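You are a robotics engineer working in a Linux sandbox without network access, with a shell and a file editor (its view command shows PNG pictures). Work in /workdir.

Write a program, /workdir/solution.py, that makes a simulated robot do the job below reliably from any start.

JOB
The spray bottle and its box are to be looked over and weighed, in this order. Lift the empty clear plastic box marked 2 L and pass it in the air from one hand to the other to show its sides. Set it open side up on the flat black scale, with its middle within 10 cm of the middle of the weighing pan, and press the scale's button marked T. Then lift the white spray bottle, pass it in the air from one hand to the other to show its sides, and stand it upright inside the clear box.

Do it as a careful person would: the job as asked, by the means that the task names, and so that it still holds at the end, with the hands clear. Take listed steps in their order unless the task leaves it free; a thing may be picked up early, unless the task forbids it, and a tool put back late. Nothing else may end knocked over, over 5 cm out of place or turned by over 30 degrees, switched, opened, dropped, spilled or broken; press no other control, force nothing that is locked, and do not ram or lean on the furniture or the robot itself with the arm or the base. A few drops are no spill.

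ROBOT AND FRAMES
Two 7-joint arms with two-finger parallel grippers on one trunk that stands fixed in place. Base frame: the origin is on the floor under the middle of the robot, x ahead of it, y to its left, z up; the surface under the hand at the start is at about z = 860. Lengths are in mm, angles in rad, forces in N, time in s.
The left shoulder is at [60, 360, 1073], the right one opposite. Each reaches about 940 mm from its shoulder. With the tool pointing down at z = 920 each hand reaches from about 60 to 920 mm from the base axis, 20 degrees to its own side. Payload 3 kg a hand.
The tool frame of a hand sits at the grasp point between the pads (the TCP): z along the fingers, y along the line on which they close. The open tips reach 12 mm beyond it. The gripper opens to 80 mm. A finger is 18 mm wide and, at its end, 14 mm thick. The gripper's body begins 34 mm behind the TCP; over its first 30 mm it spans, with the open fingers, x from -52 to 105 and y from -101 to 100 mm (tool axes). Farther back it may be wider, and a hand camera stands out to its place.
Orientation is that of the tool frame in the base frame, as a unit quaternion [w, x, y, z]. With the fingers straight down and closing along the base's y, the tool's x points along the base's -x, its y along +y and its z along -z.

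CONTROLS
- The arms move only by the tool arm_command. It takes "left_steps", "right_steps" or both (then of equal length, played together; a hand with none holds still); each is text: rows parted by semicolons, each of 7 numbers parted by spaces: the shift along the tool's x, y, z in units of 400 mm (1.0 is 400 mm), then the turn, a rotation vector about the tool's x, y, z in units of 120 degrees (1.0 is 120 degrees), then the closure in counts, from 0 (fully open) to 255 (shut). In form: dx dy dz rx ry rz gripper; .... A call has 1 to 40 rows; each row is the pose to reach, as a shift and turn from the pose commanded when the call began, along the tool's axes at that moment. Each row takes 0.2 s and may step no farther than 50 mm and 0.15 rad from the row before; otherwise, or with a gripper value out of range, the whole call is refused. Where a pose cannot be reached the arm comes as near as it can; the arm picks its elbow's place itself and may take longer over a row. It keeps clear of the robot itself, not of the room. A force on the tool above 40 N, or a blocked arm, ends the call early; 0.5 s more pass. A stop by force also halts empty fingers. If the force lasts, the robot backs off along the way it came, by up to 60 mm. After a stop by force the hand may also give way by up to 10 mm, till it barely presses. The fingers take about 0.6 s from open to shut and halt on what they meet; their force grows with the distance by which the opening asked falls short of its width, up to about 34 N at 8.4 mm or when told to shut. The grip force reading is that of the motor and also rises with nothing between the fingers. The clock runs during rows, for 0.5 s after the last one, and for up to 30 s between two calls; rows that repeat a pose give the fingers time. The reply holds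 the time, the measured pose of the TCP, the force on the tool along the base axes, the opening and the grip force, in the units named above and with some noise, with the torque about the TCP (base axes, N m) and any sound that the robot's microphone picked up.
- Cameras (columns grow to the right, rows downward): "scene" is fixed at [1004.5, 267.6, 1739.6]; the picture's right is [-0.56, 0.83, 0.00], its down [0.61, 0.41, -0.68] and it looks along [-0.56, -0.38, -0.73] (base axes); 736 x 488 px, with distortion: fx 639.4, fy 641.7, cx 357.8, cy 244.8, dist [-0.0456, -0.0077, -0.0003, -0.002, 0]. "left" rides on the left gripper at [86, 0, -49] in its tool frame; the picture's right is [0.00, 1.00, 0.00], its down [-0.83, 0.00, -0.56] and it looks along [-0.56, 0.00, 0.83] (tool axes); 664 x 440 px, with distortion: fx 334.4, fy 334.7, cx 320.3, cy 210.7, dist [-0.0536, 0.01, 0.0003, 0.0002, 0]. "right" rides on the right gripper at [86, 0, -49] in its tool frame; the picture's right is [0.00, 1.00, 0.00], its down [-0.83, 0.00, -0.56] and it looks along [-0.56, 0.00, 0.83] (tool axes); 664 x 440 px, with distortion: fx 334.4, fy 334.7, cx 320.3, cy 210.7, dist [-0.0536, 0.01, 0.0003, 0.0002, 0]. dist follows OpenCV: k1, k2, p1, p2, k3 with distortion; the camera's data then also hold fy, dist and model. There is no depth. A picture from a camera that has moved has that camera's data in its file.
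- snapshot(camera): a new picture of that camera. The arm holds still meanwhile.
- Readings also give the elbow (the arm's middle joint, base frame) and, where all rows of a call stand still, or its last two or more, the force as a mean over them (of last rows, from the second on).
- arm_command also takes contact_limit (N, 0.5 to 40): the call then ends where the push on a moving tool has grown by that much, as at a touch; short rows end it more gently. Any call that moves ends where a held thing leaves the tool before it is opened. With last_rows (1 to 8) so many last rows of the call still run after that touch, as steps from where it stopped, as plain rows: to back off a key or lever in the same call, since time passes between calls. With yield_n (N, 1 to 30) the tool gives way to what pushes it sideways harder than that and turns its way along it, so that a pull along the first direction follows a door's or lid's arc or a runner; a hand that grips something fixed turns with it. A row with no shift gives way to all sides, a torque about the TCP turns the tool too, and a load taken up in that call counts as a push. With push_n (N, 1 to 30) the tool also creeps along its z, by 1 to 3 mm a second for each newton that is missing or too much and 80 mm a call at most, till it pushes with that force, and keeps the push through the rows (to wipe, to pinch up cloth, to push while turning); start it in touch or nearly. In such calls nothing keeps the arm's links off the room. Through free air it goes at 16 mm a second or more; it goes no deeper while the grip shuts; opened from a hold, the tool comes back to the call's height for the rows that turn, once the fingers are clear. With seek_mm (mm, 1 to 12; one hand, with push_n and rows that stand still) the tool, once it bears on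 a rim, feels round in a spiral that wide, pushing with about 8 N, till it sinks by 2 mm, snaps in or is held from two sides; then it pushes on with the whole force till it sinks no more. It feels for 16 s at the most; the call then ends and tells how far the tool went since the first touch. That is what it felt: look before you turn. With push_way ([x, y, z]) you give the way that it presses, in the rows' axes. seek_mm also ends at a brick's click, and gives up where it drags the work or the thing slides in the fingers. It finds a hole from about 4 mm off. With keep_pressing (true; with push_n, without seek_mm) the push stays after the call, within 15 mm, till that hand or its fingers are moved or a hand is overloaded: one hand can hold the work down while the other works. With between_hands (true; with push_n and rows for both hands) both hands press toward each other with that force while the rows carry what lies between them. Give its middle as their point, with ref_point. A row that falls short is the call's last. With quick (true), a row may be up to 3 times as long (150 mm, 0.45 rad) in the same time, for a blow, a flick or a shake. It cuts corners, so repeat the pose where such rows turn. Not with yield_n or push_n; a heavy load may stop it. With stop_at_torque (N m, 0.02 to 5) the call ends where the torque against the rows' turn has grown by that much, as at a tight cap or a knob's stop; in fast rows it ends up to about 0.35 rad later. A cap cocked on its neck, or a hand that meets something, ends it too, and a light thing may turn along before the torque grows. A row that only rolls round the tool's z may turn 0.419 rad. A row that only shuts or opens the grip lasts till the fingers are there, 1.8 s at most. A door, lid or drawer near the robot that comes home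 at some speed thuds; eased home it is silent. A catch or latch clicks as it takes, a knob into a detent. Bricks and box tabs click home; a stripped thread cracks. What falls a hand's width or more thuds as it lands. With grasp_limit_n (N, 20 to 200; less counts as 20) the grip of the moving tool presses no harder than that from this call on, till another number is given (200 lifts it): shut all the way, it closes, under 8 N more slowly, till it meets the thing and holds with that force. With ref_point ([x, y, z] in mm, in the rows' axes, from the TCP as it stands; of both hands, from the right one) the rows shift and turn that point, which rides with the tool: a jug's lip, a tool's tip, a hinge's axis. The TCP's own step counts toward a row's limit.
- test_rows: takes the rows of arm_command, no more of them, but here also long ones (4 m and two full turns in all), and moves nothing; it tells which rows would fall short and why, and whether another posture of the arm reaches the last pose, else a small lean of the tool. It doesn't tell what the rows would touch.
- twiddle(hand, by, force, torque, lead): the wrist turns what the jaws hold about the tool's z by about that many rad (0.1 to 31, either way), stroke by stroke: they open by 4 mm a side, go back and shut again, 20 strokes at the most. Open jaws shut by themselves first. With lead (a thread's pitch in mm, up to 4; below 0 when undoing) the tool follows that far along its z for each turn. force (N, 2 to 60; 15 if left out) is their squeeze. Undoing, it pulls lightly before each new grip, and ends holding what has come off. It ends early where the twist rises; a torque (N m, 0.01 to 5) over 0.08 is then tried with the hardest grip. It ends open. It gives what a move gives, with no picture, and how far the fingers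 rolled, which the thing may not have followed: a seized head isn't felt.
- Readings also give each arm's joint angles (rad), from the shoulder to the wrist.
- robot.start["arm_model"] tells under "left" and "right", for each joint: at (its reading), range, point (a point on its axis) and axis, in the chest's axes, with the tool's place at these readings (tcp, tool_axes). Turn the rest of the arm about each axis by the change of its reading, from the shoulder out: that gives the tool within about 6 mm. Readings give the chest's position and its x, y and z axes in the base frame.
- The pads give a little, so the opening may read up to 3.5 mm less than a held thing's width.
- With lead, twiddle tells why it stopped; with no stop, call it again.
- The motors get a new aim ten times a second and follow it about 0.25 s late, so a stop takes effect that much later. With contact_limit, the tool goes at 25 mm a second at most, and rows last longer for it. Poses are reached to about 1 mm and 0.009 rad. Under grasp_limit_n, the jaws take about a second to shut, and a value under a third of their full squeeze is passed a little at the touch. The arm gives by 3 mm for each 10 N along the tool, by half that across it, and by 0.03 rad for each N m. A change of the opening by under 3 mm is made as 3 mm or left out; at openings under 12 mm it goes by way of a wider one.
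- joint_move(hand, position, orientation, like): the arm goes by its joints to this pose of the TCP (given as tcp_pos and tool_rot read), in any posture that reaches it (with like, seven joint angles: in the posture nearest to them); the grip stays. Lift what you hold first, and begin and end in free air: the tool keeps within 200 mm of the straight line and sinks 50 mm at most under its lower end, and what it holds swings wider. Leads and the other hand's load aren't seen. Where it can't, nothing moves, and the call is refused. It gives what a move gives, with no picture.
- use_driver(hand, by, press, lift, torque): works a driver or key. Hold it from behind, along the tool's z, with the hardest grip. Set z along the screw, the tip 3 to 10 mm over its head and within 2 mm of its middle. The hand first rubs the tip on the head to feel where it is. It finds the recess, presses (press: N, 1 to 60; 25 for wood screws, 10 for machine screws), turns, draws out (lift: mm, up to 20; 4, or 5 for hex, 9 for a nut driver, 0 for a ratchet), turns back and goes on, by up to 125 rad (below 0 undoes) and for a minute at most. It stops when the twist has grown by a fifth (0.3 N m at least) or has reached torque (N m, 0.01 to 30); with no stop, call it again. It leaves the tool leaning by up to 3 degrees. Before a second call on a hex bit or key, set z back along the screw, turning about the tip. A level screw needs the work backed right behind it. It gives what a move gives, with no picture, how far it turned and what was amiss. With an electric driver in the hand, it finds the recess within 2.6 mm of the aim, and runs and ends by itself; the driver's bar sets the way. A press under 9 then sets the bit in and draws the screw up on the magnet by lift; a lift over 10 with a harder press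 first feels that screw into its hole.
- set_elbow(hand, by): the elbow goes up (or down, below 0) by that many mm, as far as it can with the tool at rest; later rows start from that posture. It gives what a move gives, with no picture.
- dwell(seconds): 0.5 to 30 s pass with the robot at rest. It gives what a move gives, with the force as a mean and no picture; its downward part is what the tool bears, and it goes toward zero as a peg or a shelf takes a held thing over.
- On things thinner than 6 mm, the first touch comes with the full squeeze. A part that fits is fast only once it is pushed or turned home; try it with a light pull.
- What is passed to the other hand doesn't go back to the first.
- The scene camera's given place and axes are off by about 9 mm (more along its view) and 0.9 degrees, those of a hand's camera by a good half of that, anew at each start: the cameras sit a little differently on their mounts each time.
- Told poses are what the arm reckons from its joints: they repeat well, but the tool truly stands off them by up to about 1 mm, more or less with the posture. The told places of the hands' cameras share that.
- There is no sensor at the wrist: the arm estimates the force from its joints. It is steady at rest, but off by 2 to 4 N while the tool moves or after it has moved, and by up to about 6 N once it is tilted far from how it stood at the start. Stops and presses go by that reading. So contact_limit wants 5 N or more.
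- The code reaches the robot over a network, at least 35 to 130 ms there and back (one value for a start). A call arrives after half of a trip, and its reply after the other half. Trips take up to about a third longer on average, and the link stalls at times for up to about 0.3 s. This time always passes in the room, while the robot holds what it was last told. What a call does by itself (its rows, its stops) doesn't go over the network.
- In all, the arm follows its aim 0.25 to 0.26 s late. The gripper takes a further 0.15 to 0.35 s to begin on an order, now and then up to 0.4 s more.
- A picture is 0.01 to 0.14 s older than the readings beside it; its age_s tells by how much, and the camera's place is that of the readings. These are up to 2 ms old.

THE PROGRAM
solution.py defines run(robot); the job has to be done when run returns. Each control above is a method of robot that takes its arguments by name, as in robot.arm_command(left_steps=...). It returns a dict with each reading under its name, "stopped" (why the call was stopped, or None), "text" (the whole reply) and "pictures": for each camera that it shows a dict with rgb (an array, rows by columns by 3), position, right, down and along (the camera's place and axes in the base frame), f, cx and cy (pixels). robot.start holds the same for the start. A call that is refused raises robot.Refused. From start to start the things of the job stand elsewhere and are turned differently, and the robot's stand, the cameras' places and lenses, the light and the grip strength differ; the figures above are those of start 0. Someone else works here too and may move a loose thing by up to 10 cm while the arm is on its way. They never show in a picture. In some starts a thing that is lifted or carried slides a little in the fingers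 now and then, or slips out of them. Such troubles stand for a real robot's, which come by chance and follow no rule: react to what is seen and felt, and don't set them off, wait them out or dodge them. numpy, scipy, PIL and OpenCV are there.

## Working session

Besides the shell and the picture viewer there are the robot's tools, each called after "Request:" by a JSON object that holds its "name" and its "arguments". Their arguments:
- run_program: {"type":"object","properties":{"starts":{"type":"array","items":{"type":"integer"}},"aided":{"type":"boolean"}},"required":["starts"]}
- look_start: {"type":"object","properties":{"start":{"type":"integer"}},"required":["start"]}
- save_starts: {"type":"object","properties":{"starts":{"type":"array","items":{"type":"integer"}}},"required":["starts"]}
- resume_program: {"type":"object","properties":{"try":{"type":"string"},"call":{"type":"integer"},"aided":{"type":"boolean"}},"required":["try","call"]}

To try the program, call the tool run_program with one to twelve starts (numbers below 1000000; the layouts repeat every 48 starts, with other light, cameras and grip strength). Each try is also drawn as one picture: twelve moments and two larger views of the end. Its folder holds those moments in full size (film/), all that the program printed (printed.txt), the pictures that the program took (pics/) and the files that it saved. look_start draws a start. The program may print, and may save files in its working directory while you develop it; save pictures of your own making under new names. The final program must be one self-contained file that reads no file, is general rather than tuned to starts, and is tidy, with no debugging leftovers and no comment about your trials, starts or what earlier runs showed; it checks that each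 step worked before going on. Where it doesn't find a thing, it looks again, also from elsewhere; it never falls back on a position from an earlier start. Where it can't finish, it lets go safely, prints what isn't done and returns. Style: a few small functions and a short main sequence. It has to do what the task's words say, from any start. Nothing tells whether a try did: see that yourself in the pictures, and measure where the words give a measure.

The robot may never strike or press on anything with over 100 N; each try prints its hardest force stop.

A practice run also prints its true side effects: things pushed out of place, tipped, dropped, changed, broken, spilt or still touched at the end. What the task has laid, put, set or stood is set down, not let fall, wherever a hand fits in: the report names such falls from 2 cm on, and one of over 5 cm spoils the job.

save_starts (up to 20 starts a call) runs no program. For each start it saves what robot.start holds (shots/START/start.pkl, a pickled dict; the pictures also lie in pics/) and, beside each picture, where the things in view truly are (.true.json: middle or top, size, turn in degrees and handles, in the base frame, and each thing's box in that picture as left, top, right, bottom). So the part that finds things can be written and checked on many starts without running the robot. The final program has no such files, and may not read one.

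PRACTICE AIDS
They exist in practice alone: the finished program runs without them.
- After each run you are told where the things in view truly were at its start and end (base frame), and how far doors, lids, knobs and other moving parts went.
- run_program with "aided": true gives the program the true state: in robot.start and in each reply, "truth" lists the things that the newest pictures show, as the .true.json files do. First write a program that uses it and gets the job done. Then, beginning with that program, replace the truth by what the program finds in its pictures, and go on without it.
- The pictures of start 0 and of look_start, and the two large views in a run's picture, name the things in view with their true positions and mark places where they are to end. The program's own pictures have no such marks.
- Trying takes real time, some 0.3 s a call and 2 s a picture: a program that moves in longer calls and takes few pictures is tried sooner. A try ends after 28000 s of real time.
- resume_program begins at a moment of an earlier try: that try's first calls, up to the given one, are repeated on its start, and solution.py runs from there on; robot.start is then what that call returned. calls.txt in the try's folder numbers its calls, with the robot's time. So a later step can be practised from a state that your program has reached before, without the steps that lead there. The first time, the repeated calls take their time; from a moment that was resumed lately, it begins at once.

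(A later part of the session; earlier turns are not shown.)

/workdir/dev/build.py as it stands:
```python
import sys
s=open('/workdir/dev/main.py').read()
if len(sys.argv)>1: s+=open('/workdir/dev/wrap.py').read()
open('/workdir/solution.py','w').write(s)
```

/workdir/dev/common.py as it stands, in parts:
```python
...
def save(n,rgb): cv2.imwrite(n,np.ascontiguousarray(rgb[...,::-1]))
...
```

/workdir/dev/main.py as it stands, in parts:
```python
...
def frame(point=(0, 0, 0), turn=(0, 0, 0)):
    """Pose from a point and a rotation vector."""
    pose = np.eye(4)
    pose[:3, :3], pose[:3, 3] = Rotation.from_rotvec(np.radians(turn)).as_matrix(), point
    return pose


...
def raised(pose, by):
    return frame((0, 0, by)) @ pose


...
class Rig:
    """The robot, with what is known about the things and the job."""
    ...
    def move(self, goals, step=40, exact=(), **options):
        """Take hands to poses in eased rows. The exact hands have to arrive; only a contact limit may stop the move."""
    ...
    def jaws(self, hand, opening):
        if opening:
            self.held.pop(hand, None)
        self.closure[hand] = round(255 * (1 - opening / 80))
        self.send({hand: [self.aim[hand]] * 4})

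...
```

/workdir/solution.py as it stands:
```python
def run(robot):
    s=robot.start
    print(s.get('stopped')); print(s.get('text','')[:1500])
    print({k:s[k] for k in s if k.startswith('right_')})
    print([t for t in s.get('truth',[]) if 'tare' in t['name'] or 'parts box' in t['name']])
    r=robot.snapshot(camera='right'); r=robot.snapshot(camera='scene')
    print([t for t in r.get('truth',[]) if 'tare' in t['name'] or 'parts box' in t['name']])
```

Request:
{"name": "resume_program", "arguments": {"try": "085_start376", "call": 70, "aided": true}}

```text
start 376: the program ran to its end; ended at 148 s after 2 calls; force stops 1, the hardest at 40 N; side effects: scale tare is still touched; picture: runs/087_start376/film.png
truly, at the start (base frame, mm): finished parts box middle [425.0, 220.0, 901.0], turned -85.0 degrees; bench scale pan top [733.0, -100.0, 878.0], turned -90.0 degrees; bench scale tare button middle [629.0, -155.0, 879.0], slid to -0.0 (shut 0.0, open 2.0); spray bottle middle [470.0, -171.0, 995.0], turned 88.0 degrees; tray top [425.0, 220.0, 864.0], turned -85.0 degrees; spray bottle trigger middle [469.0, -207.0, 1085.0], turned to -0.0 degrees (shut 0.0, open 20.0); thick printed peg middle [605.0, 155.0, 875.0], turned -90.0 degrees; filament scrap middle [633.0, -228.0, 861.0], turned -60.0 degrees; printed peg middle [620.0, 205.0, 875.0], turned -90.0 degrees; printed hook middle [701.0, 171.0, 864.0], turned -65.0 degrees; printed hook middle [631.0, 84.0, 864.0], turned -140.0 degrees; bench scale middle [715.0, -100.0, 869.0], turned -90.0 degrees; index card middle [630.0, 335.0, 861.0], turned -94.0 degrees; printed test cube middle [710.0, 65.0, 870.0], turned -75.0 degrees; printed base plate middle [735.0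, 315.0, 866.0], turned -86.0 degrees; print head middle [841.0, -402.0, 1080.0], slid to 90.0 (shut 0.0, open 100.0)
truly, at the end (base frame, mm): finished parts box middle [737.0, -65.0, 919.0], turned -54.0 degrees; bench scale pan top [733.0, -100.0, 878.0], turned -90.0 degrees; bench scale tare button middle [629.0, -155.0, 878.0], slid to 0.9 (shut 0.0, open 2.0); spray bottle middle [486.0, -479.0, 995.0], turned -20.0 degrees; tray top [737.0, -65.0, 882.0], turned -54.0 degrees; filament scrap middle [633.0, -228.0, 861.0], turned -60.0 degrees; bench scale middle [715.0, -100.0, 869.0], turned -90.0 degrees; filament scrap middle [809.0, -202.0, 861.0], turned 20.0 degrees; printed hook middle [631.0, 84.0, 864.0], turned -140.0 degrees; printed test cube middle [710.0, 65.0, 870.0], turned -75.0 degrees; sponge middle [930.0, -190.0, 874.0]; print bed middle [820.0, -400.0, 933.0], slid to 0.0 (shut -32.0, open 32.0); thick printed peg middle [605.0, 155.0, 875.0], turned -90.0 degrees; small filament printer middle [829.0, -400.0, 1030.0], turned -90.0 degrees; printed hook middle [701.0, 171.0, 864.0], turned -65.0 degrees; washer middle [855.0, 95.0, 875.0], turned -90.0 degrees
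truly, parts that move: bench scale tare button slides from 0 (shut) to 2 (open) mm: -0 at the start, -0 to 0.9 on the way, 0.9 at the end; spray bottle trigger turns from 0 (shut) to 20 (open) degrees: -0 at the start, -0 to -0 on the way, -0 at the end; print head slides from 0 (shut) to 100 (open) mm: 90 at the start, 90 to 90 on the way, 90 at the end; printer file button slides from 0 (shut) to 2 (open) mm: -0 at the start, -0 to -0 on the way, -0 at the end; printer heat button slides from 0 (shut) to 2 (open) mm: -0 at the start, -0 to -0 on the way, -0 at the end; printer print button slides from 0 (shut) to 2 (open) mm: -0 at the start, -0 to -0 on the way, -0 at the end; printer power switch turns from -11 (shut) to 11 (open) degrees: -11 at the start, -11 to -11 on the way, -11 at the end; print bed slides from -32 (shut) to 32 (open) mm: 0 at the start, 0 to 0 on the way, 0 at the end
stopped in row 12 (right hand): the force on the tool passed its limit at 40 N (the readings are from after the stop); the commanded pose is now the measured one
t: 147.5
left_tcp_pos: [438.1, 369.6, 1299.2]
left_tool_rot: [0.001, 0.001, 1.0, -0.002]
left_contact_force: [0.7, 1.1, 0.5]
left_wrist_torque: [-0.2, 0.06, -0.03]
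left_opening: 80.0
left_grip_force: 0.0
left_joint angles: [0.021, -0.518, -0.033, 1.995, -0.012, 1.663, -0.01]
left_elbow: [-25.1, 364.1, 1387.9]
right_tcp_pos: [631.6, -155.3, 894.1]
right_tool_rot: [0.183, -0.297, 0.935, 0.062]
right_contact_force: [1.3, -0.5, 4.0]
right_wrist_torque: [0.02, 0.05, 0.05]
right_opening: 9.8
right_grip_force: 0.0
right_joint angles: [0.201, 0.346, 0.161, 2.255, 0.314, 0.18, -0.572]
right_elbow: [236.8, -310.0, 1342.9]
right joints allow a turn about the tool's z of: [3.142, -4.189]
chest position: [-0.1, -0.1, 1073.1]
chest axes: [[1.0, 0.0, 0.0], [0.0, 1.0, 0.0], [0.0, 0.0, 1.0]]
heard: click
stops so far: 1, the hardest at 40 N
stopped in row 12 (right hand): the force on the tool passed its limit at 40 N (the readings are from after the stop); the commanded pose is now the measured one
{'right_tcp_pos': [631.6, -155.3, 894.1], 'right_tool_rot': [0.183, -0.297, 0.935, 0.062], 'right_contact_force': [1.3, -0.5, 4.0], 'right_wrist_torque': [0.02, 0.05, 0.05], 'right_opening': 9.8, 'right_grip_force': 0.0, 'right_joint angles': [0.201, 0.346, 0.161, 2.255, 0.314, 0.18, -0.572], 'right_elbow': [236.8, -310.0, 1342.9]}
[{'name': 'finished parts box', 'centre': [737.0, -65.0, 919.0], 'size': [251.0, 171.0, 82.0], 'yaw': -54.0, 'tilt': 0, 'foot_top_z': [878.0, 960.0]}, {'name': 'bench scale tare button', 'centre': [629.0, -155.0, 878.0], 'handles': [[629.0, -155.0, 880.0]], 'moves': 'slides', 'axis': [0.0, 0.0, -1.0], 'now': 0.7, 'shut_open': [0.0, 2.0]}]
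[{'name': 'finished parts box', 'centre': [737.0, -65.0, 919.0], 'size': [251.0, 171.0, 82.0], 'yaw': -54.0, 'tilt': 0, 'foot_top_z': [878.0, 960.0]}, {'name': 'bench scale tare button', 'centre': [629.0, -155.0, 878.0], 'handles': [[629.0, -155.0, 880.0]], 'moves': 'slides', 'axis': [0.0, 0.0, -1.0], 'now': 0.9, 'shut_open': [0.0, 2.0]}]
```

Request:
{"name": "resume_program", "arguments": {"try": "085_start376", "call": 69}}

```text
start 376: the program ran to its end; ended at 145 s after 2 calls; force stops 0; side effects: none; picture: runs/088_start376/film.png
truly, at the start (base frame, mm): finished parts box middle [425.0, 220.0, 901.0], turned -85.0 degrees; bench scale pan top [733.0, -100.0, 878.0], turned -90.0 degrees; bench scale tare button middle [629.0, -155.0, 879.0], slid to -0.0 (shut 0.0, open 2.0); spray bottle middle [470.0, -171.0, 995.0], turned 88.0 degrees; tray top [425.0, 220.0, 864.0], turned -85.0 degrees; spray bottle trigger middle [469.0, -207.0, 1085.0], turned to -0.0 degrees (shut 0.0, open 20.0); thick printed peg middle [605.0, 155.0, 875.0], turned -90.0 degrees; filament scrap middle [633.0, -228.0, 861.0], turned -60.0 degrees; printed peg middle [620.0, 205.0, 875.0], turned -90.0 degrees; printed hook middle [701.0, 171.0, 864.0], turned -65.0 degrees; printed hook middle [631.0, 84.0, 864.0], turned -140.0 degrees; bench scale middle [715.0, -100.0, 869.0], turned -90.0 degrees; index card middle [630.0, 335.0, 861.0], turned -94.0 degrees; printed test cube middle [710.0, 65.0, 870.0], turned -75.0 degrees; printed base plate middle [735.0, 315.0, 866.0], turned -86.0 degrees; print head middle [841.0, -402.0, 1080.0], slid to 90.0 (shut 0.0, open 100.0)
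truly, at the end (base frame, mm): finished parts box middle [737.0, -65.0, 919.0], turned -54.0 degrees; bench scale pan top [733.0, -100.0, 878.0], turned -90.0 degrees; bench scale tare button middle [629.0, -155.0, 879.0], slid to -0.0 (shut 0.0, open 2.0); spray bottle middle [486.0, -479.0, 995.0], turned -20.0 degrees; tray top [737.0, -65.0, 882.0], turned -54.0 degrees; filament scrap middle [633.0, -228.0, 861.0], turned -60.0 degrees; bench scale middle [715.0, -100.0, 869.0], turned -90.0 degrees; filament scrap middle [809.0, -202.0, 861.0], turned 20.0 degrees; printed hook middle [631.0, 84.0, 864.0], turned -140.0 degrees; printed test cube middle [710.0, 65.0, 870.0], turned -75.0 degrees; sponge middle [930.0, -190.0, 874.0]; print bed middle [820.0, -400.0, 933.0], slid to 0.0 (shut -32.0, open 32.0); thick printed peg middle [605.0, 155.0, 875.0], turned -90.0 degrees; small filament printer middle [829.0, -400.0, 1030.0], turned -90.0 degrees; printed hook middle [701.0, 171.0, 864.0], turned -65.0 degrees; washer middle [855.0, 95.0, 875.0], turned -90.0 degrees
truly, parts that move: bench scale tare button slides from 0 (shut) to 2 (open) mm: -0 at the start, -0 to -0 on the way, -0 at the end; spray bottle trigger turns from 0 (shut) to 20 (open) degrees: -0 at the start, -0 to -0 on the way, -0 at the end; print head slides from 0 (shut) to 100 (open) mm: 90 at the start, 90 to 90 on the way, 90 at the end; printer file button slides from 0 (shut) to 2 (open) mm: -0 at the start, -0 to -0 on the way, -0 at the end; printer heat button slides from 0 (shut) to 2 (open) mm: -0 at the start, -0 to -0 on the way, -0 at the end; printer print button slides from 0 (shut) to 2 (open) mm: -0 at the start, -0 to -0 on the way, -0 at the end; printer power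 switch turns from -11 (shut) to 11 (open) degrees: -11 at the start, -11 to -11 on the way, -11 at the end; print bed slides from -32 (shut) to 32 (open) mm: 0 at the start, 0 to 0 on the way, 0 at the end
None
t: 144.6
left_tcp_pos: [438.0, 369.6, 1299.3]
left_tool_rot: [0.001, 0.001, 1.0, -0.002]
left_contact_force: [1.3, -0.9, 1.1]
left_wrist_torque: [0.03, 0.13, -0.06]
left_opening: 80.0
left_grip_force: 0.0
left_joint angles: [0.021, -0.518, -0.033, 1.995, -0.012, 1.663, -0.01]
left_elbow: [-25.1, 364.1, 1387.9]
right_tcp_pos: [631.5, -155.0, 902.8]
right_tool_rot: [0.182, -0.298, 0.935, 0.063]
right_contact_force: [-0.2, -0.6, 0.9]
right_wrist_torque: [-0.09, -0.03, 0.13]
right_opening: 0.0
right_grip_force: 27.2
right_joint angles: [0.208, 0.325, 0.154, 2.255, 0.309, 0.204, -0.564]
right_elbow: [231.8, -311.0, 1345.9]
right joints allow a turn about the tool's z of: [3.142, -4.014]
chest position: [-0.2, -0.1, 1073.1]
chest axes: [[1.0, 0.0, 0.0001], [0.0, 1.0, 0.0], [-0.0001, 0.0, 1.0]]
{'right_tcp_pos': [631.5, -155.0, 902.8], 'right_tool_rot': [0.182, -0.298, 0.935, 0.063], 'right_contact_force': [-0.2, -0.6, 0.9], 'right_wrist_torque': [-0.09, -0.03, 0.13], 'right_opening': 0.0, 'right_grip_force': 27.2, 'right_joint angles': [0.208, 0.325, 0.154, 2.255, 0.309, 0.204, -0.564], 'right_elbow': [231.8, -311.0, 1345.9]}
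[]
[]
```

```bash
cd /workdir && ls runs/087_start376/pics runs/088_start376/pics; python3 - <<'E'
from PIL import Image
import glob
fs=[sorted(glob.glob(f'/workdir/runs/{r}_start376/pics/*right.png'))[-1] for r in ('088','087')]
ims=[Image.open(f).convert('RGB').crop((180,200,480,440)).resize((600,480),Image.LANCZOS) for f in fs]
o=Image.new('RGB',(1200,480)); [o.paste(i,(600*k,0)) for k,i in enumerate(ims)]; o.save('/workdir/out/a.png')
E
```

```text
runs/087_start376/pics:
091_right.json
091_right.png
092_scene.json
092_scene.png

runs/088_start376/pics:
090_right.json
090_right.png
091_scene.json
091_scene.png
```

View /workdir/out/a.png

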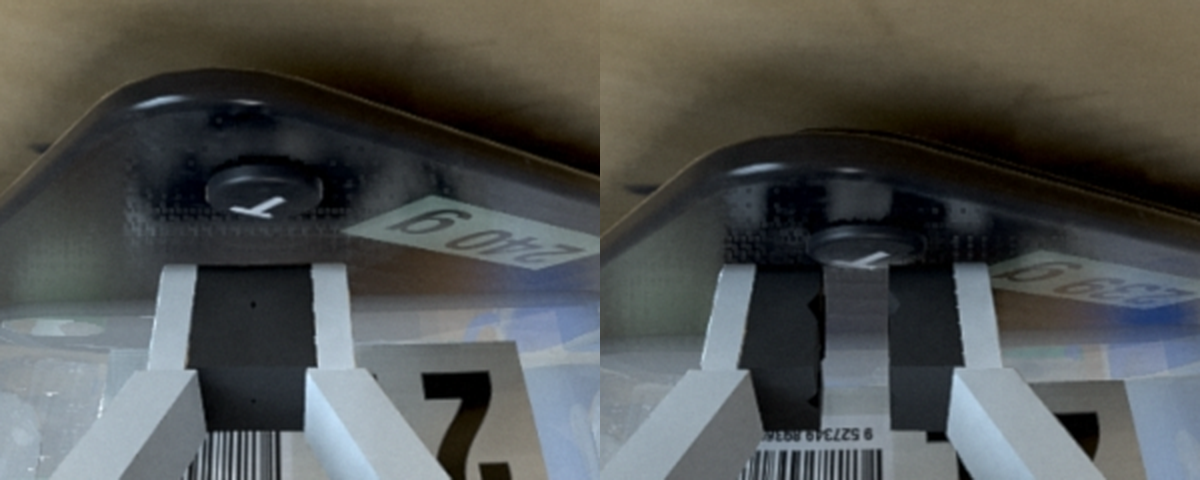

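```bash
cd /workdir && python3 dev/build.py && cat > dev/probe376.py <<'E'


def run(robot):
    rig=Rig(robot); rig.closure['right']=255
    top=rig.aim['right']
    for step in (2,1):
        for dx,dy in ((0,0),(0,0),(1.5,0),(-1.5,0),(0,1.5),(0,-1.5),(-3,-2),(3,2)):
            up=frame((dx,dy,0))@top
            rig.move({'right':up},10)
            rig.jaws('right',0)
            rig.move({'right':raised(up,-14)},step,contact_limit=18)
            s=rig.state
            print(step,dx,dy,s['right_tcp_pos'],s['right_contact_force'],'op',s['right_opening'],'click' in s['text'],(s['stopped'] or '')[:75])
            rig.move({'right':up},10)
E
cat dev/probe376.py >> solution.py
```

```text
(no output)
```

Request:
{"name": "resume_program", "arguments": {"try": "085_start376", "call": 69}}

```text
start 376: the program ran to its end; ended at 277 s after 63 calls; force stops 0; side effects: none; picture: runs/089_start376/film.png
truly, at the start (base frame, mm): finished parts box middle [425.0, 220.0, 901.0], turned -85.0 degrees; bench scale pan top [733.0, -100.0, 878.0], turned -90.0 degrees; bench scale tare button middle [629.0, -155.0, 879.0], slid to -0.0 (shut 0.0, open 2.0); spray bottle middle [470.0, -171.0, 995.0], turned 88.0 degrees; tray top [425.0, 220.0, 864.0], turned -85.0 degrees; spray bottle trigger middle [469.0, -207.0, 1085.0], turned to -0.0 degrees (shut 0.0, open 20.0); thick printed peg middle [605.0, 155.0, 875.0], turned -90.0 degrees; filament scrap middle [633.0, -228.0, 861.0], turned -60.0 degrees; printed peg middle [620.0, 205.0, 875.0], turned -90.0 degrees; printed hook middle [701.0, 171.0, 864.0], turned -65.0 degrees; printed hook middle [631.0, 84.0, 864.0], turned -140.0 degrees; bench scale middle [715.0, -100.0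, 869.0], turned -90.0 degrees; index card middle [630.0, 335.0, 861.0], turned -94.0 degrees; printed test cube middle [710.0, 65.0, 870.0], turned -75.0 degrees; printed base plate middle [735.0, 315.0, 866.0], turned -86.0 degrees; print head middle [841.0, -402.0, 1080.0], slid to 90.0 (shut 0.0, open 100.0)
truly, at the end (base frame, mm): finished parts box middle [737.0, -65.0, 919.0], turned -54.0 degrees; bench scale pan top [733.0, -100.0, 878.0], turned -90.0 degrees; bench scale tare button middle [629.0, -155.0, 879.0], slid to -0.0 (shut 0.0, open 2.0); spray bottle middle [486.0, -479.0, 995.0], turned -20.0 degrees; tray top [737.0, -65.0, 882.0], turned -54.0 degrees; filament scrap middle [633.0, -228.0, 861.0], turned -60.0 degrees; bench scale middle [715.0, -100.0, 869.0], turned -90.0 degrees; filament scrap middle [809.0, -202.0, 861.0], turned 20.0 degrees; printed test cube middle [710.0, 65.0, 870.0], turned -75.0 degrees; printed hook middle [631.0, 84.0, 864.0], turned -140.0 degrees; sponge middle [930.0, -190.0, 874.0]; thick printed peg middle [605.0, 155.0, 875.0], turned -90.0 degrees; print bed middle [820.0, -400.0, 933.0], slid to 0.0 (shut -32.0, open 32.0); small filament printer middle [829.0, -400.0, 1030.0], turned -90.0 degrees; printed hook middle [701.0, 171.0, 864.0], turned -65.0 degrees; washer middle [855.0, 95.0, 875.0], turned -90.0 degrees
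truly, parts that move: bench scale tare button slides from 0 (shut) to 2 (open) mm: -0 at the start, -0 to 2 on the way, -0 at the end; spray bottle trigger turns from 0 (shut) to 20 (open) degrees: -0 at the start, -0 to -0 on the way, -0 at the end; print head slides from 0 (shut) to 100 (open) mm: 90 at the start, 90 to 90 on the way, 90 at the end; print bed slides from -32 (shut) to 32 (open) mm: 0 at the start, 0 to 0 on the way, 0 at the end
2 0 0 [631.9, -155.1, 892.9] [-1.5, -0.8, 10.3] op 0.0 True 
2 0 0 [631.3, -155.5, 892.8] [-0.9, -1.2, 9.5] op 0.0 True 
2 1.5 0 [633.3, -154.9, 893.0] [-1.4, 0.0, 10.8] op 0.0 True 
2 -1.5 0 [630.8, -154.7, 892.9] [-1.1, -0.2, 9.4] op 0.0 True 
2 0 1.5 [631.8, -153.3, 892.8] [-1.6, 1.0, 10.7] op 0.0 True 
2 0 -1.5 [631.5, -156.3, 893.0] [-1.4, 0.0, 10.2] op 0.0 True 
2 -3 -2 [628.9, -157.0, 892.8] [-1.6, 1.3, 11.5] op 0.0 True 
2 3 2 [634.4, -152.7, 892.8] [-1.4, -0.3, 9.1] op 0.0 True 
1 0 0 [631.1, -155.7, 893.0] [-1.4, -0.9, 9.1] op 0.0 True 
1 0 0 [631.2, -154.9, 892.9] [-1.0, 0.3, 10.3] op 0.0 True 
1 1.5 0 [633.5, -154.8, 892.9] [-2.1, 1.1, 10.8] op 0.0 True 
1 -1.5 0 [629.5, -155.0, 892.9] [-0.4, -0.9, 9.7] op 0.0 True 
1 0 1.5 [631.5, -153.3, 892.9] [-1.2, -1.1, 9.2] op 0.0 True 
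1 0 -1.5 [631.8, -156.8, 893.0] [-2.1, 0.1, 9.7] op 0.0 True 
1 -3 -2 [629.2, -157.3, 892.7] [-1.1, -1.7, 10.1] op 0.0 True 
1 3 2 [634.6, -153.0, 893.0] [-3.5, 1.0, 9.2] op 0.0 True
```

```bash
cd /workdir && python3 dev/build.py && md5sum solution.py dev/solution_v21_clean.py
```

```text
e485624c0a48c407ee3abd743c6fe55f  solution.py
e485624c0a48c407ee3abd743c6fe55f  dev/solution_v21_clean.py
```

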